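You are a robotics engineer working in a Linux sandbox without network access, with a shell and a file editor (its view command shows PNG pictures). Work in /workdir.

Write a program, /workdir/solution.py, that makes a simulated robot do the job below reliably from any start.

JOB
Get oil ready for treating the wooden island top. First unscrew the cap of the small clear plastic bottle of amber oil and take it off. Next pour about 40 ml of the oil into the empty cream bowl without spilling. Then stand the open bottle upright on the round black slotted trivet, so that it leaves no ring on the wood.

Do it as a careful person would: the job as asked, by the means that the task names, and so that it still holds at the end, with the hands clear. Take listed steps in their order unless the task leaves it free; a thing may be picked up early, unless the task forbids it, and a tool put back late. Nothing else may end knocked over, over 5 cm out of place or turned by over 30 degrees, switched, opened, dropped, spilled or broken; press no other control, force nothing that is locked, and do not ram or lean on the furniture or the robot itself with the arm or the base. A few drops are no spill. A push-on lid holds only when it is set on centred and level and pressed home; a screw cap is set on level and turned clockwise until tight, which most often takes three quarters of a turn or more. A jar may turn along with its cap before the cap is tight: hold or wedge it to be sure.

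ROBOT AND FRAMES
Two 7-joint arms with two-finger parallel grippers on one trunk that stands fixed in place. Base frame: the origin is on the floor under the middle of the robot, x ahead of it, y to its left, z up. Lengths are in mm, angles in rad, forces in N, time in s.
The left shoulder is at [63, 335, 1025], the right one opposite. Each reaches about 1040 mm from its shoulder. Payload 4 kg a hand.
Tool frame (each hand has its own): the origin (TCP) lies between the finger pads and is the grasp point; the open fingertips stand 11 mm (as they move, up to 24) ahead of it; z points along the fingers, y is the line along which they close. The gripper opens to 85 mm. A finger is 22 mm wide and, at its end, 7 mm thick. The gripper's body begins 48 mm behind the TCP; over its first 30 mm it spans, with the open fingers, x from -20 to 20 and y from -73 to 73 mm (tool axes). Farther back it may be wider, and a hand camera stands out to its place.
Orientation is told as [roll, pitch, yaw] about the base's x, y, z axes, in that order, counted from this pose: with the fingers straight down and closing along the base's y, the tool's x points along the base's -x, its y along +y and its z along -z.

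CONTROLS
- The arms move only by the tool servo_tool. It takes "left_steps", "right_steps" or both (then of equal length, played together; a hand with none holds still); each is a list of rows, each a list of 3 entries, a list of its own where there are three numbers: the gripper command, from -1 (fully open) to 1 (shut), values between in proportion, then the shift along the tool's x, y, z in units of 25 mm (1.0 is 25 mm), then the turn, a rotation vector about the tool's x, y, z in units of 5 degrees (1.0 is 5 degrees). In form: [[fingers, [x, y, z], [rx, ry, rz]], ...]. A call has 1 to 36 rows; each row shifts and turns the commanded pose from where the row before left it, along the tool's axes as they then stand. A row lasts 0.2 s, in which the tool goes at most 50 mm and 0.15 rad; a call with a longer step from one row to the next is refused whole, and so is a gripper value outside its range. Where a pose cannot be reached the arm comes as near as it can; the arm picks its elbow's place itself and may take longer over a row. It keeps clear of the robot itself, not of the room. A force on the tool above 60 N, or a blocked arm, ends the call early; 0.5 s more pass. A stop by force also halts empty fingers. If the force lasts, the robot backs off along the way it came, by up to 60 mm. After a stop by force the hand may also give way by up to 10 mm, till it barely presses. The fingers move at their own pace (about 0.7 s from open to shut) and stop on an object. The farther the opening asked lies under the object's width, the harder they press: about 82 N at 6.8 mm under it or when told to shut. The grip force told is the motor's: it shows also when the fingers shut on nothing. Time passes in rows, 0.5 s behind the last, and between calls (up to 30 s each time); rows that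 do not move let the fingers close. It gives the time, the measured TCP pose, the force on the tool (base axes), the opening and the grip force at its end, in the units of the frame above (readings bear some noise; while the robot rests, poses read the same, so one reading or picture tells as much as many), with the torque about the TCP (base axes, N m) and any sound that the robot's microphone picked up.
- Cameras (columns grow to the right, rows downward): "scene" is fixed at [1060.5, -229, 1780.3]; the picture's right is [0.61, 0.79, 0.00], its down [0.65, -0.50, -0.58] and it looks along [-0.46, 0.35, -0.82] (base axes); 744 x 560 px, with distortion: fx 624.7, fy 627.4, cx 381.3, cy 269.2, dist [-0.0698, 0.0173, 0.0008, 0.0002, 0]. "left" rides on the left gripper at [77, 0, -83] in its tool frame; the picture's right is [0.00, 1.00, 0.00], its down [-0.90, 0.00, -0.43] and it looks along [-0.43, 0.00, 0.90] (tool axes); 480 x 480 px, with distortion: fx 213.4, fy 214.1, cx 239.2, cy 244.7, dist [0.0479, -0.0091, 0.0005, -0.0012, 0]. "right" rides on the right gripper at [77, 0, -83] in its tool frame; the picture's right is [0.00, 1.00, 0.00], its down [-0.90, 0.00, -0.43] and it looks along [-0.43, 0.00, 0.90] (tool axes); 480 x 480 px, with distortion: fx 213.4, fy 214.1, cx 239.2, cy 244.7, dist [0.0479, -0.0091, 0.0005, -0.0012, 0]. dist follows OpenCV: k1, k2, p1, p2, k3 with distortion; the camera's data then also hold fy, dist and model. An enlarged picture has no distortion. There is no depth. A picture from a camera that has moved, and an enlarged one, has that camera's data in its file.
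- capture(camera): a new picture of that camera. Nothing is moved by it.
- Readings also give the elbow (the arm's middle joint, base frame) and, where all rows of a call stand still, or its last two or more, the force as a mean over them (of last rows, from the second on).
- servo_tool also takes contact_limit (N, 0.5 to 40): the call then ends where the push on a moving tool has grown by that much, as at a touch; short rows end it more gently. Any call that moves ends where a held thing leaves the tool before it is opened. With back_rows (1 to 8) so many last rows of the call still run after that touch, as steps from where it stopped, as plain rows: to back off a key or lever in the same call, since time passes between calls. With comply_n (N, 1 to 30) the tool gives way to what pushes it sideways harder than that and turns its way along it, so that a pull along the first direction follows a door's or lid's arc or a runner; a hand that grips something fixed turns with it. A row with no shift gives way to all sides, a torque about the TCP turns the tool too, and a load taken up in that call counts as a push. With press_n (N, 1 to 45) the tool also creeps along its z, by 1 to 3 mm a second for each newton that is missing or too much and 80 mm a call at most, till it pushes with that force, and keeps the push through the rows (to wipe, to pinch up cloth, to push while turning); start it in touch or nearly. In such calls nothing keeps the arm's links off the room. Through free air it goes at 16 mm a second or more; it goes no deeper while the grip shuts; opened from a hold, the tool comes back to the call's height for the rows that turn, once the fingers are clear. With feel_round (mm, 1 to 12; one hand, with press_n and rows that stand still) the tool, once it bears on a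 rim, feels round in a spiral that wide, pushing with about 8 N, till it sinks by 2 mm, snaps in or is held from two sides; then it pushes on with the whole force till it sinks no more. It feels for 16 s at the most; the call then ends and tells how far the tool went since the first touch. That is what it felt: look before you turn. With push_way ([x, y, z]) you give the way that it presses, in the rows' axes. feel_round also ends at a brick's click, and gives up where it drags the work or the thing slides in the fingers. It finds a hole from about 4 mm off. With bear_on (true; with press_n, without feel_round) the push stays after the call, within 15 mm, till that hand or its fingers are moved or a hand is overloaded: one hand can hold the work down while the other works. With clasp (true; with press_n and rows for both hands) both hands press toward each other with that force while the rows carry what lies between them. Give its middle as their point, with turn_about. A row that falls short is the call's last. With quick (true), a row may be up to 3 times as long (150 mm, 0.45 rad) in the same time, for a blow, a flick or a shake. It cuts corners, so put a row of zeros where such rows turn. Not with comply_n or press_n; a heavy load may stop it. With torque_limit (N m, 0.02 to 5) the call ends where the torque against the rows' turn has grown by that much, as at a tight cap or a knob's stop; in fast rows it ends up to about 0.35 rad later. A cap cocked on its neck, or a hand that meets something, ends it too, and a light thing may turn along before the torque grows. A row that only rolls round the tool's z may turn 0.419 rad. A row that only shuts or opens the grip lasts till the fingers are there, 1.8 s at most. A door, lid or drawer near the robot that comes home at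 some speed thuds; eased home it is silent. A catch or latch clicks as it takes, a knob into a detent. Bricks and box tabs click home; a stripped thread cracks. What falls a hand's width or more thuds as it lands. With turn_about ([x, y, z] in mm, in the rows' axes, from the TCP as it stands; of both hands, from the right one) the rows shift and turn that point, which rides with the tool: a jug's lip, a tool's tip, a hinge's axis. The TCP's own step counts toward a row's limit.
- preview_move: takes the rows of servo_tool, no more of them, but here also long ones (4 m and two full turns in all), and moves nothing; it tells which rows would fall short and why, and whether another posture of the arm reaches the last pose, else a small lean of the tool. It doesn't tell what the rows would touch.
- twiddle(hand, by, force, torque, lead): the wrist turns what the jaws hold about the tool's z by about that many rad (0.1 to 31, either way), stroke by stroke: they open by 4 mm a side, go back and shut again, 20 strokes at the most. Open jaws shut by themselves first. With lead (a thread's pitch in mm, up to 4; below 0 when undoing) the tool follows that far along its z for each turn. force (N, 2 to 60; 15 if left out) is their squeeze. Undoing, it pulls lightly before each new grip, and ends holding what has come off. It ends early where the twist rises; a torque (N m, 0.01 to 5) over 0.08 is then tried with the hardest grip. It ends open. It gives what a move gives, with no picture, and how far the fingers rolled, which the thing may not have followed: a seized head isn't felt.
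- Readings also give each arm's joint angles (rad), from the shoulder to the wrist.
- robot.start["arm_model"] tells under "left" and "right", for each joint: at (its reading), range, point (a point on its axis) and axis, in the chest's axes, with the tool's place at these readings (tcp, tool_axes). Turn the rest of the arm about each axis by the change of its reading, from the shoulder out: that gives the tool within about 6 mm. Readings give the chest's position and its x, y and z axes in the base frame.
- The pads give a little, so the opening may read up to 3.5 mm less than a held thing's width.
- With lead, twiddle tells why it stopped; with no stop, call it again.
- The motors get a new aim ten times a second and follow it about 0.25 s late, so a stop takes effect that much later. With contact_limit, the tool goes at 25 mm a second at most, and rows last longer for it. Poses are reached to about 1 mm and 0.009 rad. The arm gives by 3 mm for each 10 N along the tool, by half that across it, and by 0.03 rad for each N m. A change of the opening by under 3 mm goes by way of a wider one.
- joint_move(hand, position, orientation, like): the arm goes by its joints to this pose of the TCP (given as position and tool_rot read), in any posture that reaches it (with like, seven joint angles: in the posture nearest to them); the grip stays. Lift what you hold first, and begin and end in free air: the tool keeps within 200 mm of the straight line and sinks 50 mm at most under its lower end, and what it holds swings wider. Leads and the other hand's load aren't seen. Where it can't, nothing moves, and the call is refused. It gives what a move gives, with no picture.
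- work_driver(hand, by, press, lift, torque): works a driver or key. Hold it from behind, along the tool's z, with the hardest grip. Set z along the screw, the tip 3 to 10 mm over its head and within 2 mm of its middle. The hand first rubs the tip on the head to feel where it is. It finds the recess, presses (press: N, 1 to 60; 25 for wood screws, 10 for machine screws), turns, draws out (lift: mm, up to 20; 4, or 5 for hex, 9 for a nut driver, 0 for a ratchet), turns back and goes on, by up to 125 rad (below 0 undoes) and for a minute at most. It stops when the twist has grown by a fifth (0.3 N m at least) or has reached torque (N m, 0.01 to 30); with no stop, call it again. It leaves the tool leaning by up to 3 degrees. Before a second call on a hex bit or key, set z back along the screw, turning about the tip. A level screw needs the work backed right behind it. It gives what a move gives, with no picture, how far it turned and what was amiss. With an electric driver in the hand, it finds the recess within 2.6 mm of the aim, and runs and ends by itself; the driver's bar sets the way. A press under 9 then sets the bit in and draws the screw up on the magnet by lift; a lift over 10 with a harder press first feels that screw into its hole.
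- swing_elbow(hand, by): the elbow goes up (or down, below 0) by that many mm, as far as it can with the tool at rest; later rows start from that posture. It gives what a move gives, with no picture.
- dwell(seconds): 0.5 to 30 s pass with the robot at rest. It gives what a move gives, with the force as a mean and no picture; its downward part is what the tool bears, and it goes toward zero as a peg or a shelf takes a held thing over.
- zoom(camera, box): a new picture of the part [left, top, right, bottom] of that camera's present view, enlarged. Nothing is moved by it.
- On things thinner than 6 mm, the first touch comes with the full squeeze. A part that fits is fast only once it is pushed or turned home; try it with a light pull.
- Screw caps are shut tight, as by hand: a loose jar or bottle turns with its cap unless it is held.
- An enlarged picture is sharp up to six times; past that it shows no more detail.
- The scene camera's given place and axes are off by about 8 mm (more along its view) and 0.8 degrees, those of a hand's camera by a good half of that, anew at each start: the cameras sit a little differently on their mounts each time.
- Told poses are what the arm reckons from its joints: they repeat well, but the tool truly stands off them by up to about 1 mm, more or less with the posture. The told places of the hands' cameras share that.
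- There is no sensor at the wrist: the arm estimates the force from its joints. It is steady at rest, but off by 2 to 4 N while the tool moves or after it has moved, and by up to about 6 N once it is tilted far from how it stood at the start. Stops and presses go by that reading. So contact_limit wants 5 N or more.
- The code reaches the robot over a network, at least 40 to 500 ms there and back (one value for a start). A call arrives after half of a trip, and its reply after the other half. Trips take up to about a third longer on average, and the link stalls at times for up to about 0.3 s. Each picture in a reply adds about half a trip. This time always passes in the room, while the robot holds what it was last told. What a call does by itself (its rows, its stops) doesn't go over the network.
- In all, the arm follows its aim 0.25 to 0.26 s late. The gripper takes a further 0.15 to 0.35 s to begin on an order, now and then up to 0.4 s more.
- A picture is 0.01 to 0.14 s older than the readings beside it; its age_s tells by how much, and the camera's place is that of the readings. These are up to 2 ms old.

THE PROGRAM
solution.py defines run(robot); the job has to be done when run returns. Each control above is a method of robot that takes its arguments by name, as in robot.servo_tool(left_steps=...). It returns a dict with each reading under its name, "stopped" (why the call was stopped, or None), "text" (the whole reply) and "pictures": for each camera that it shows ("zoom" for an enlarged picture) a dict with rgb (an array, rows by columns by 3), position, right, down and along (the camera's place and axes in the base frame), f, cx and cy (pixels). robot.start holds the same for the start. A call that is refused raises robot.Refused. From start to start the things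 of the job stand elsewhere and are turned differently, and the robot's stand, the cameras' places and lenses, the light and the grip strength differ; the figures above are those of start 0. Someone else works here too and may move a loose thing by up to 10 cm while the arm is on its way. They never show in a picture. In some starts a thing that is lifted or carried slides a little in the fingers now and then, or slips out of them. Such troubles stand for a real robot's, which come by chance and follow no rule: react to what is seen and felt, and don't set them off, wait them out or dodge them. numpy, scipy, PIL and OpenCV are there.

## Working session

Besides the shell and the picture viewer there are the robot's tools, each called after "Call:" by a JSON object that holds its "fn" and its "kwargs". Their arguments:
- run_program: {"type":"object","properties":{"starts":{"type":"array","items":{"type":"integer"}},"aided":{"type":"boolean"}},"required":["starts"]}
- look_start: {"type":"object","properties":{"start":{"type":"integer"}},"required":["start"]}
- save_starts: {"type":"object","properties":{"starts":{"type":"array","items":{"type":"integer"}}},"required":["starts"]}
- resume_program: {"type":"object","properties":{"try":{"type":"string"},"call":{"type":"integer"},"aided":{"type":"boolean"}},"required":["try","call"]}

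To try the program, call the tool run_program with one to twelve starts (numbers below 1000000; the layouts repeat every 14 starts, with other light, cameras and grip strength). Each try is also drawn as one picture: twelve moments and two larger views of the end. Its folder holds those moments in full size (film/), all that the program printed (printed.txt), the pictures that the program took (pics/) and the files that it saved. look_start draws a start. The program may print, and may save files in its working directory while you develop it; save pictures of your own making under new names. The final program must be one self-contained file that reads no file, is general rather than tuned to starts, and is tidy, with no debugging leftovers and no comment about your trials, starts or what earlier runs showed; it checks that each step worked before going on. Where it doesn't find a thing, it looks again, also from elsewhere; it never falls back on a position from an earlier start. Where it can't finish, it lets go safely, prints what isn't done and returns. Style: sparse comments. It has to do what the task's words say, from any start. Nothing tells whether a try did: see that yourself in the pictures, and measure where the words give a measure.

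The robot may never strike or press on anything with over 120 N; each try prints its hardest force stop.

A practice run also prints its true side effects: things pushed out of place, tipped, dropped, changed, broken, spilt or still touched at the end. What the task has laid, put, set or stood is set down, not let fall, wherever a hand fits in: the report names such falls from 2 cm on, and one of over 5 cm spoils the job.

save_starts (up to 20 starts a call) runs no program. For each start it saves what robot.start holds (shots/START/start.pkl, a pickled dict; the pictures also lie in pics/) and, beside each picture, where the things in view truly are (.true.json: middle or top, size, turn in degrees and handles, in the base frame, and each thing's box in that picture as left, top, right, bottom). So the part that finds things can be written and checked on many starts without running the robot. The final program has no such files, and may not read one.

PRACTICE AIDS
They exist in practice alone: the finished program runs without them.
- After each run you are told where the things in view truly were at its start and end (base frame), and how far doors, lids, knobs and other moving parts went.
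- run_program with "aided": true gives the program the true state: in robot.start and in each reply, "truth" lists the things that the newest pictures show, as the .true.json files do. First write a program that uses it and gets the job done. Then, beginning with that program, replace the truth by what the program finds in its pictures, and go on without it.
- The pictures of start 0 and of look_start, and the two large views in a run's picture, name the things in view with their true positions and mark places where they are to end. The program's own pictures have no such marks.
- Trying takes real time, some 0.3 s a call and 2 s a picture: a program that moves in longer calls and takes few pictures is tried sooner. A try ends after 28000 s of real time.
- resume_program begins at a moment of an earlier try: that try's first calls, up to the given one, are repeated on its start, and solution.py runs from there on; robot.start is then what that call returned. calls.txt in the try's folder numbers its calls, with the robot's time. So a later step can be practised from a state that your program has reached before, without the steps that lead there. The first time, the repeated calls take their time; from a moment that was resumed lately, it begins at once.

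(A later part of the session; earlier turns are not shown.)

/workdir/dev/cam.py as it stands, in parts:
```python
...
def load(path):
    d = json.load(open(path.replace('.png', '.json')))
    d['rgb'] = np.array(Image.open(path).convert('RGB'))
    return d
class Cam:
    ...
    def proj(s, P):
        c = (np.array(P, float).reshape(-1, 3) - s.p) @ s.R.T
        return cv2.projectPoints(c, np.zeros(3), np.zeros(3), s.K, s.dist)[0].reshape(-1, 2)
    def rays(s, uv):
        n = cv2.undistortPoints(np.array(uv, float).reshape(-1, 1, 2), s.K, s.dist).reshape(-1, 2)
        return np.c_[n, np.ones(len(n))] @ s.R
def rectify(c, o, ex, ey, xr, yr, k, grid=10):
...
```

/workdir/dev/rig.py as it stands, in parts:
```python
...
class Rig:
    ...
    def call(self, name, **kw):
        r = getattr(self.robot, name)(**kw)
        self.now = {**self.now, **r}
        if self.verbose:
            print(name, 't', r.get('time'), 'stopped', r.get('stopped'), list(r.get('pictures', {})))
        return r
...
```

View /tmp/a.png

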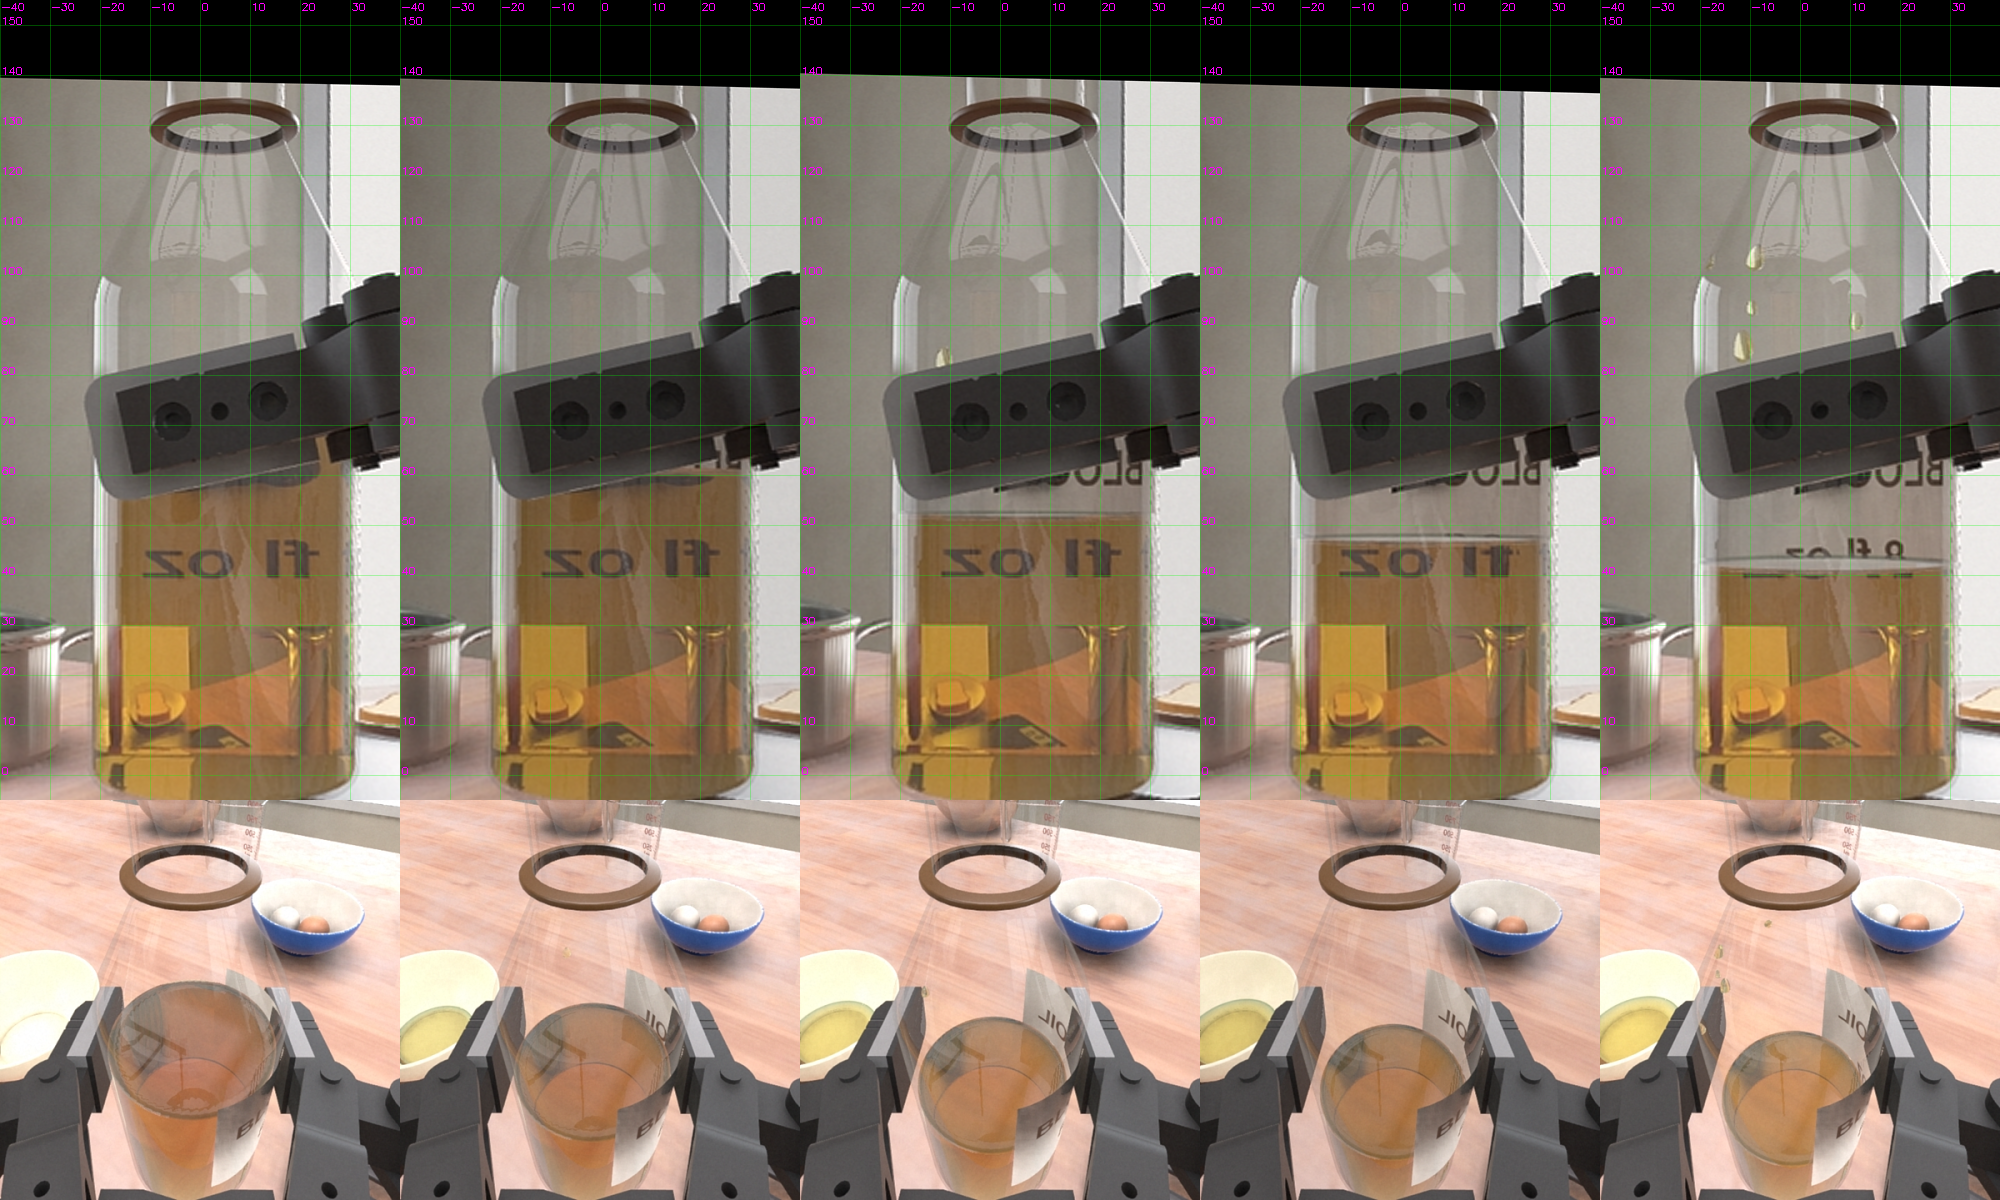

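View /tmp/b.png

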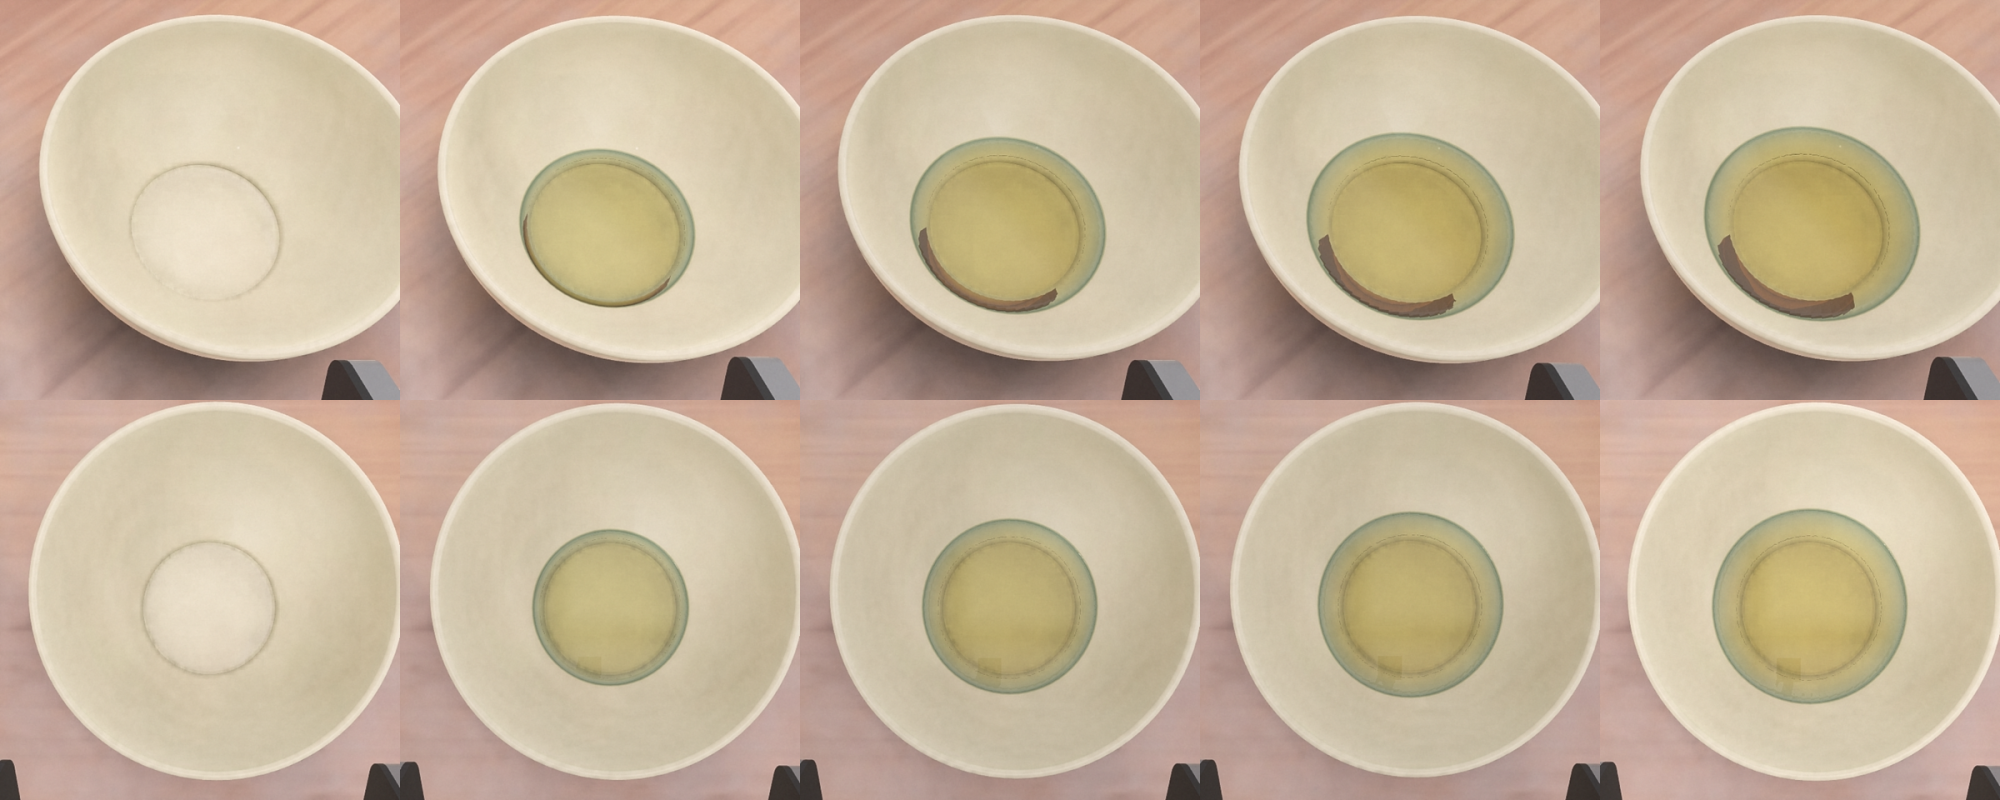

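```bash
cd /workdir/dev
python3 - <<'EOF'
import pickle
from cam import *
from base import *
from scipy.optimize import least_squares
from scipy.ndimage import gaussian_filter1d
def edge(c,ctr,r0,r1,f,sign):
    a=np.linspace(0,2*np.pi,120,endpoint=False); rs=np.arange(r0,r1,0.1)
    P=ctr+np.stack([np.cos(a)[:,None]*rs,np.sin(a)[:,None]*rs,0*a[:,None]*rs],-1)
    uv=c.proj(P).reshape(len(a),len(rs),2).astype(np.float32)
    im=cv2.remap(c.rgb.astype(np.float32),uv[...,0],uv[...,1],cv2.INTER_LINEAR)
    g=sign*gaussian_filter1d(f(im),3,axis=1,order=1)
    k=g.argmax(1); e=uv[np.arange(len(a)),k]
    return e[(e>2).all(1)&(e<478).all(1)]
def res(c,e,x,y,z,r):
    d=c.rays(e); P=c.p+d*((z-c.p[2])/d[:,2])[:,None]
    return np.hypot(P[:,0]-x,P[:,1]-y)-r
for k in range(5):
    C=[Cam(pickle.load(open(f'../runs/009_start0/{n}{k}.pkl','rb'))[0]) for n in ('obl','top')]
    out=[]
    for c in C:
        e=edge(c,np.array([792,242,982.]),68,84,lambda im:im[...,0]-im[...,1],1)
        s=least_squares(lambda p:res(c,e,p[0],p[1],982,p[2]),[792,242,75],loss='cauchy',f_scale=.3).x
        out.append(s)
    E=[]
    for c,s in zip(C,out):
        z=[920,927,931,933,935][k]
        E.append(edge(c,np.array([s[0],s[1],z]),[27,32,36,38,40][k],[36,42,46,48,50][k],lambda im:im[...,0],1 if k else -1))
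    fit=[least_squares(lambda p:res(c,e,s[0],s[1],p[0],p[1]),[928,38],loss='cauchy',f_scale=.3).x for c,e,s in zip(C,E,out)]
    top=least_squares(lambda p:res(C[1],E[1],p[0],p[1],fit[0][0],p[2]),[792,242,38],loss='cauchy',f_scale=.3).x
    print(k,np.round(out,2).tolist(),np.round(fit,2).tolist(),np.round(top,2))
ims=[]
for i in range(14):
    c=Cam(pickle.load(open(f'../shots/{i}/start.pkl','rb'))['pictures']['scene'])
    ims.append(rectify(c,[0,0,915],np.array([0,-1,0]),np.array([1,0,0]),(-600,600),(350,1200),0.4,100))
ims+= [ims[0]*0]*2
Image.fromarray(np.vstack([np.hstack(ims[i:i+4]) for i in range(0,16,4)])).save('/tmp/a.png')
EOF
```

```text
0 [[787.56, 238.49, 75.43], [791.23, 237.28, 75.44]] [[922.4, 34.09], [924.56, 34.1]] [791.36 236.93  34.4 ]
1 [[787.19, 238.62, 75.37], [791.09, 237.17, 75.34]] [[929.72, 39.77], [930.73, 39.74]] [791.12 236.91  39.91]
2 [[787.66, 238.63, 75.46], [791.32, 237.03, 75.43]] [[932.86, 44.21], [933.84, 44.14]] [791.36 236.77  44.32]
3 [[787.51, 238.53, 75.44], [791.04, 237.36, 75.36]] [[934.36, 46.49], [935.44, 46.36]] [791.09 237.11  46.57]
4 [[787.48, 238.56, 75.41], [791.08, 237.29, 75.38]] [[935.93, 48.29], [936.64, 48.15]] [791.1  237.08  48.3 ]
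```

View /tmp/a.png

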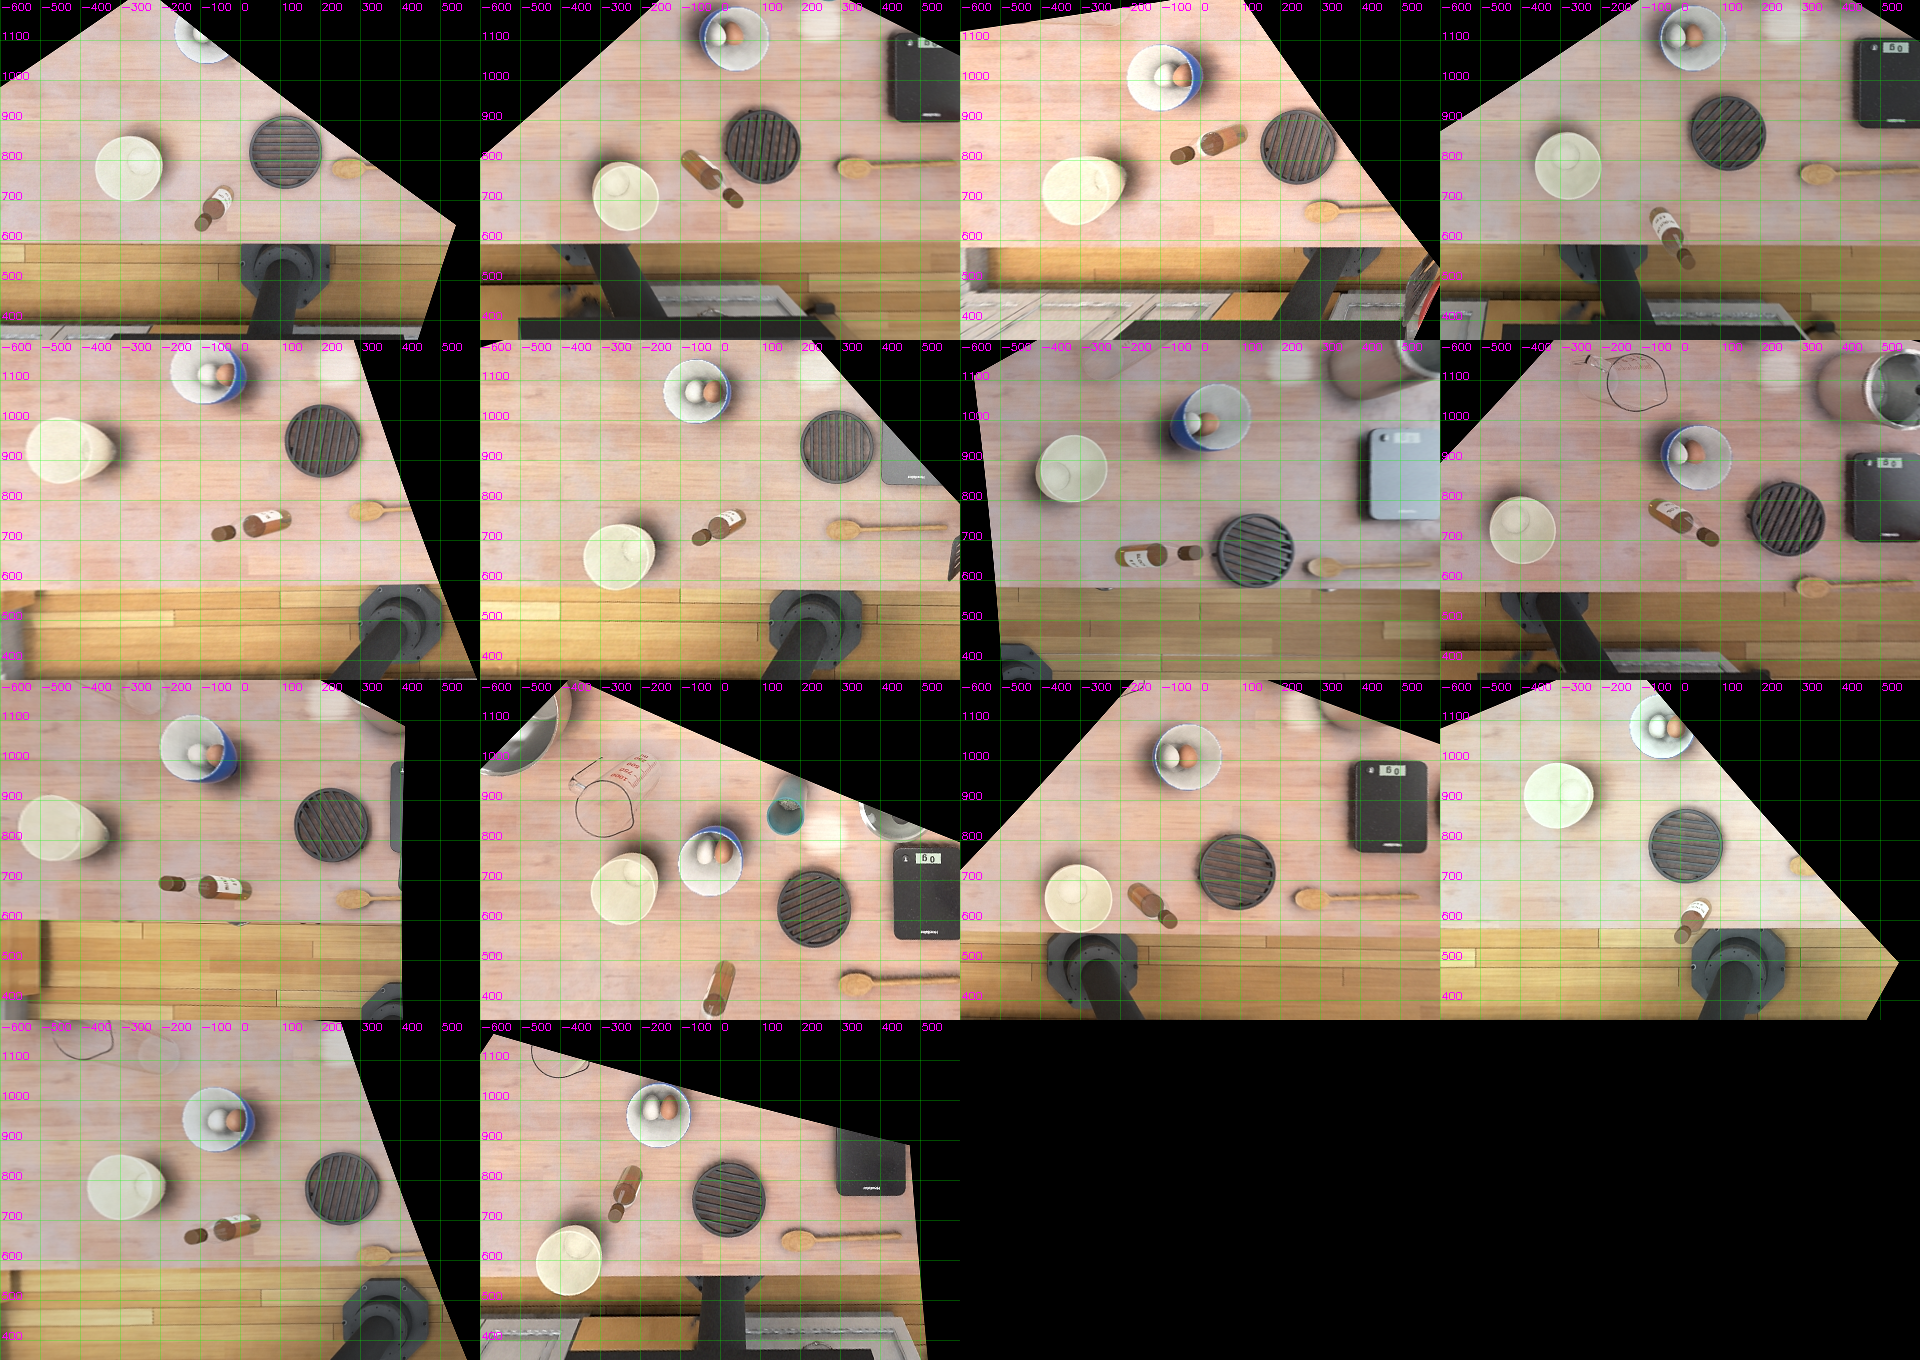

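Call:
{"fn": "save_starts", "kwargs": {"starts": [20,21,22,23,24,25,26,27,28,29,30,31,32,33,34,35,36,37,38,39]}}

```text
shots/20: start.pkl, pics/000_scene.true.json, pics/000_right.true.json, pics/000_left.true.json
shots/21: start.pkl, pics/000_scene.true.json, pics/000_right.true.json, pics/000_left.true.json
shots/22: start.pkl, pics/000_scene.true.json, pics/000_right.true.json, pics/000_left.true.json
shots/23: start.pkl, pics/000_scene.true.json, pics/000_right.true.json, pics/000_left.true.json
shots/24: start.pkl, pics/000_scene.true.json, pics/000_right.true.json, pics/000_left.true.json
shots/25: start.pkl, pics/000_scene.true.json, pics/000_right.true.json, pics/000_left.true.json
shots/26: start.pkl, pics/000_scene.true.json, pics/000_right.true.json, pics/000_left.true.json
shots/27: start.pkl, pics/000_scene.true.json, pics/000_right.true.json, pics/000_left.true.json
shots/28: start.pkl, pics/000_scene.true.json, pics/000_right.true.json, pics/000_left.true.json
shots/29: start.pkl, pics/000_scene.true.json, pics/000_right.true.json, pics/000_left.true.json
shots/30: start.pkl, pics/000_scene.true.json, pics/000_right.true.json, pics/000_left.true.json
shots/31: start.pkl, pics/000_scene.true.json, pics/000_right.true.json, pics/000_left.true.json
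shots/32: start.pkl, pics/000_scene.true.json, pics/000_right.true.json, pics/000_left.true.json
shots/33: start.pkl, pics/000_scene.true.json, pics/000_right.true.json, pics/000_left.true.json
shots/34: start.pkl, pics/000_scene.true.json, pics/000_right.true.json, pics/000_left.true.json
shots/35: start.pkl, pics/000_scene.true.json, pics/000_right.true.json, pics/000_left.true.json
shots/36: start.pkl, pics/000_scene.true.json, pics/000_right.true.json, pics/000_left.true.json
shots/37: start.pkl, pics/000_scene.true.json, pics/000_right.true.json, pics/000_left.true.json
shots/38: start.pkl, pics/000_scene.true.json, pics/000_right.true.json, pics/000_left.true.json
shots/39: start.pkl, pics/000_scene.true.json, pics/000_right.true.json, pics/000_left.true.json
```

Call:
{"fn": "save_starts", "kwargs": {"starts": [40,41,42,43,44,45,46,47,48,49,50,51,52,53,54,55,56,57,58,59]}}

```text
shots/40: start.pkl, pics/000_scene.true.json, pics/000_right.true.json, pics/000_left.true.json
shots/41: start.pkl, pics/000_scene.true.json, pics/000_right.true.json, pics/000_left.true.json
shots/42: start.pkl, pics/000_scene.true.json, pics/000_right.true.json, pics/000_left.true.json
shots/43: start.pkl, pics/000_scene.true.json, pics/000_right.true.json, pics/000_left.true.json
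shots/44: start.pkl, pics/000_scene.true.json, pics/000_right.true.json, pics/000_left.true.json
shots/45: start.pkl, pics/000_scene.true.json, pics/000_right.true.json, pics/000_left.true.json
shots/46: start.pkl, pics/000_scene.true.json, pics/000_right.true.json, pics/000_left.true.json
shots/47: start.pkl, pics/000_scene.true.json, pics/000_right.true.json, pics/000_left.true.json
shots/48: start.pkl, pics/000_scene.true.json, pics/000_right.true.json, pics/000_left.true.json
shots/49: start.pkl, pics/000_scene.true.json, pics/000_right.true.json, pics/000_left.true.json
shots/50: start.pkl, pics/000_scene.true.json, pics/000_right.true.json, pics/000_left.true.json
shots/51: start.pkl, pics/000_scene.true.json, pics/000_right.true.json, pics/000_left.true.json
shots/52: start.pkl, pics/000_scene.true.json, pics/000_right.true.json, pics/000_left.true.json
shots/53: start.pkl, pics/000_scene.true.json, pics/000_right.true.json, pics/000_left.true.json
shots/54: start.pkl, pics/000_scene.true.json, pics/000_right.true.json, pics/000_left.true.json
shots/55: start.pkl, pics/000_scene.true.json, pics/000_right.true.json, pics/000_left.true.json
shots/56: start.pkl, pics/000_scene.true.json, pics/000_right.true.json, pics/000_left.true.json
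shots/57: start.pkl, pics/000_scene.true.json, pics/000_right.true.json, pics/000_left.true.json
shots/58: start.pkl, pics/000_scene.true.json, pics/000_right.true.json, pics/000_left.true.json
shots/59: start.pkl, pics/000_scene.true.json, pics/000_right.true.json, pics/000_left.true.json
```

```bash
cd /workdir/dev; cat > data.py <<'EOF'
import pickle, json, glob
import numpy as np
def starts():
    return sorted(int(p.split('/')[-2]) for p in glob.glob('/workdir/shots/*/start.pkl'))
def get(i):
    s = pickle.load(open(f'/workdir/shots/{i}/start.pkl', 'rb'))
    t = {}
    for o in json.load(open(f'/workdir/shots/{i}/pics/000_scene.true.json'))['things']:
        t.setdefault(o['name'], np.array(o.get('top', o.get('centre')), float))
    return s, t
EOF
python3 - <<'EOF'
from data import *
from cam import *
from base import *
np.set_printoptions(precision=2,suppress=True,linewidth=200)
tiles=[];S={k:[] for k in ('wood','cap','bowl','triv','oil')}
for i in starts():
    s,t=get(i); c=Cam(s['pictures']['scene']); im=c.rgb.astype(float)
    X,Y=np.meshgrid(np.arange(620,950,10),np.arange(-300,400,10))
    uv=c.proj(np.stack([X,Y,X*0+915],-1)).astype(int); uv=uv[(uv>=0).all(1)&(uv<[744,560]).all(1)]
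    wood=np.median(im[uv[:,1],uv[:,0]],0); S['wood'].append(wood)
    b=t['block oil bottle']
    def patch(p,r):
        u,v=c.proj(p)[0].astype(int); return im[max(v-r,0):v+r+1,max(u-r,0):u+r+1].reshape(-1,3)
    p=patch([b[0],b[1],1058],12); p=p[np.argsort(p.sum(1))][20:160]; S['cap'].append(np.median(p,0)/wood)
    S['bowl'].append(np.median(patch(t['prep bowl']+[0,0,20],20),0)/wood)
    p=patch(t['trivet'],25); S['triv'].append(np.median(p,0)/wood)
    S['oil'].append(np.median(patch([b[0],b[1],985],4),0)/wood)
    u,v=c.proj([b[0],b[1],1000])[0]
    tiles.append(cv2.resize(cv2.getRectSubPix(c.rgb,(80,120),(float(u),float(v))),None,fx=1.6,fy=1.6,interpolation=cv2.INTER_CUBIC))
for k,v in S.items():
    v=np.array(v); l=np.log(v); f=np.c_[l[:,1],l[:,0]-l[:,1],l[:,1]-l[:,2]]
    print(k,'min',v.min(0),'max',v.max(0),'| logG, R/G, G/B: min',f.min(0),'med',np.median(f,0),'max',f.max(0))
Image.fromarray(np.vstack([np.hstack(tiles[i:i+15]) for i in range(0,60,15)])).save('/tmp/a.png')
EOF
```

```text
wood min [176. 148. 140.] max [247. 216. 206.] | logG, R/G, G/B: min [5.   0.06 0.01] med [5.21 0.14 0.08] max [5.38 0.19 0.12]
cap min [0.26 0.25 0.22] max [0.64 0.6  0.53] | logG, R/G, G/B: min [-1.38 -0.01  0.09] med [-0.82  0.15  0.24] max [-0.52  0.22  0.35]
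bowl min [1.02 1.14 1.12] max [1.14 1.32 1.29] | logG, R/G, G/B: min [ 0.13 -0.16 -0.02] med [ 0.2  -0.13  0.02] max [ 0.27 -0.11  0.05]
triv min [0.4  0.42 0.44] max [0.61 0.65 0.68] | logG, R/G, G/B: min [-0.87 -0.15 -0.1 ] med [-0.73 -0.05 -0.06] max [-0.43  0.    0.02]
oil min [0.55 0.45 0.35] max [1.1  1.26 1.39] | logG, R/G, G/B: min [-0.81 -0.13 -0.1 ] med [-0.61  0.16  0.16] max [0.23 0.31 0.3 ]
```

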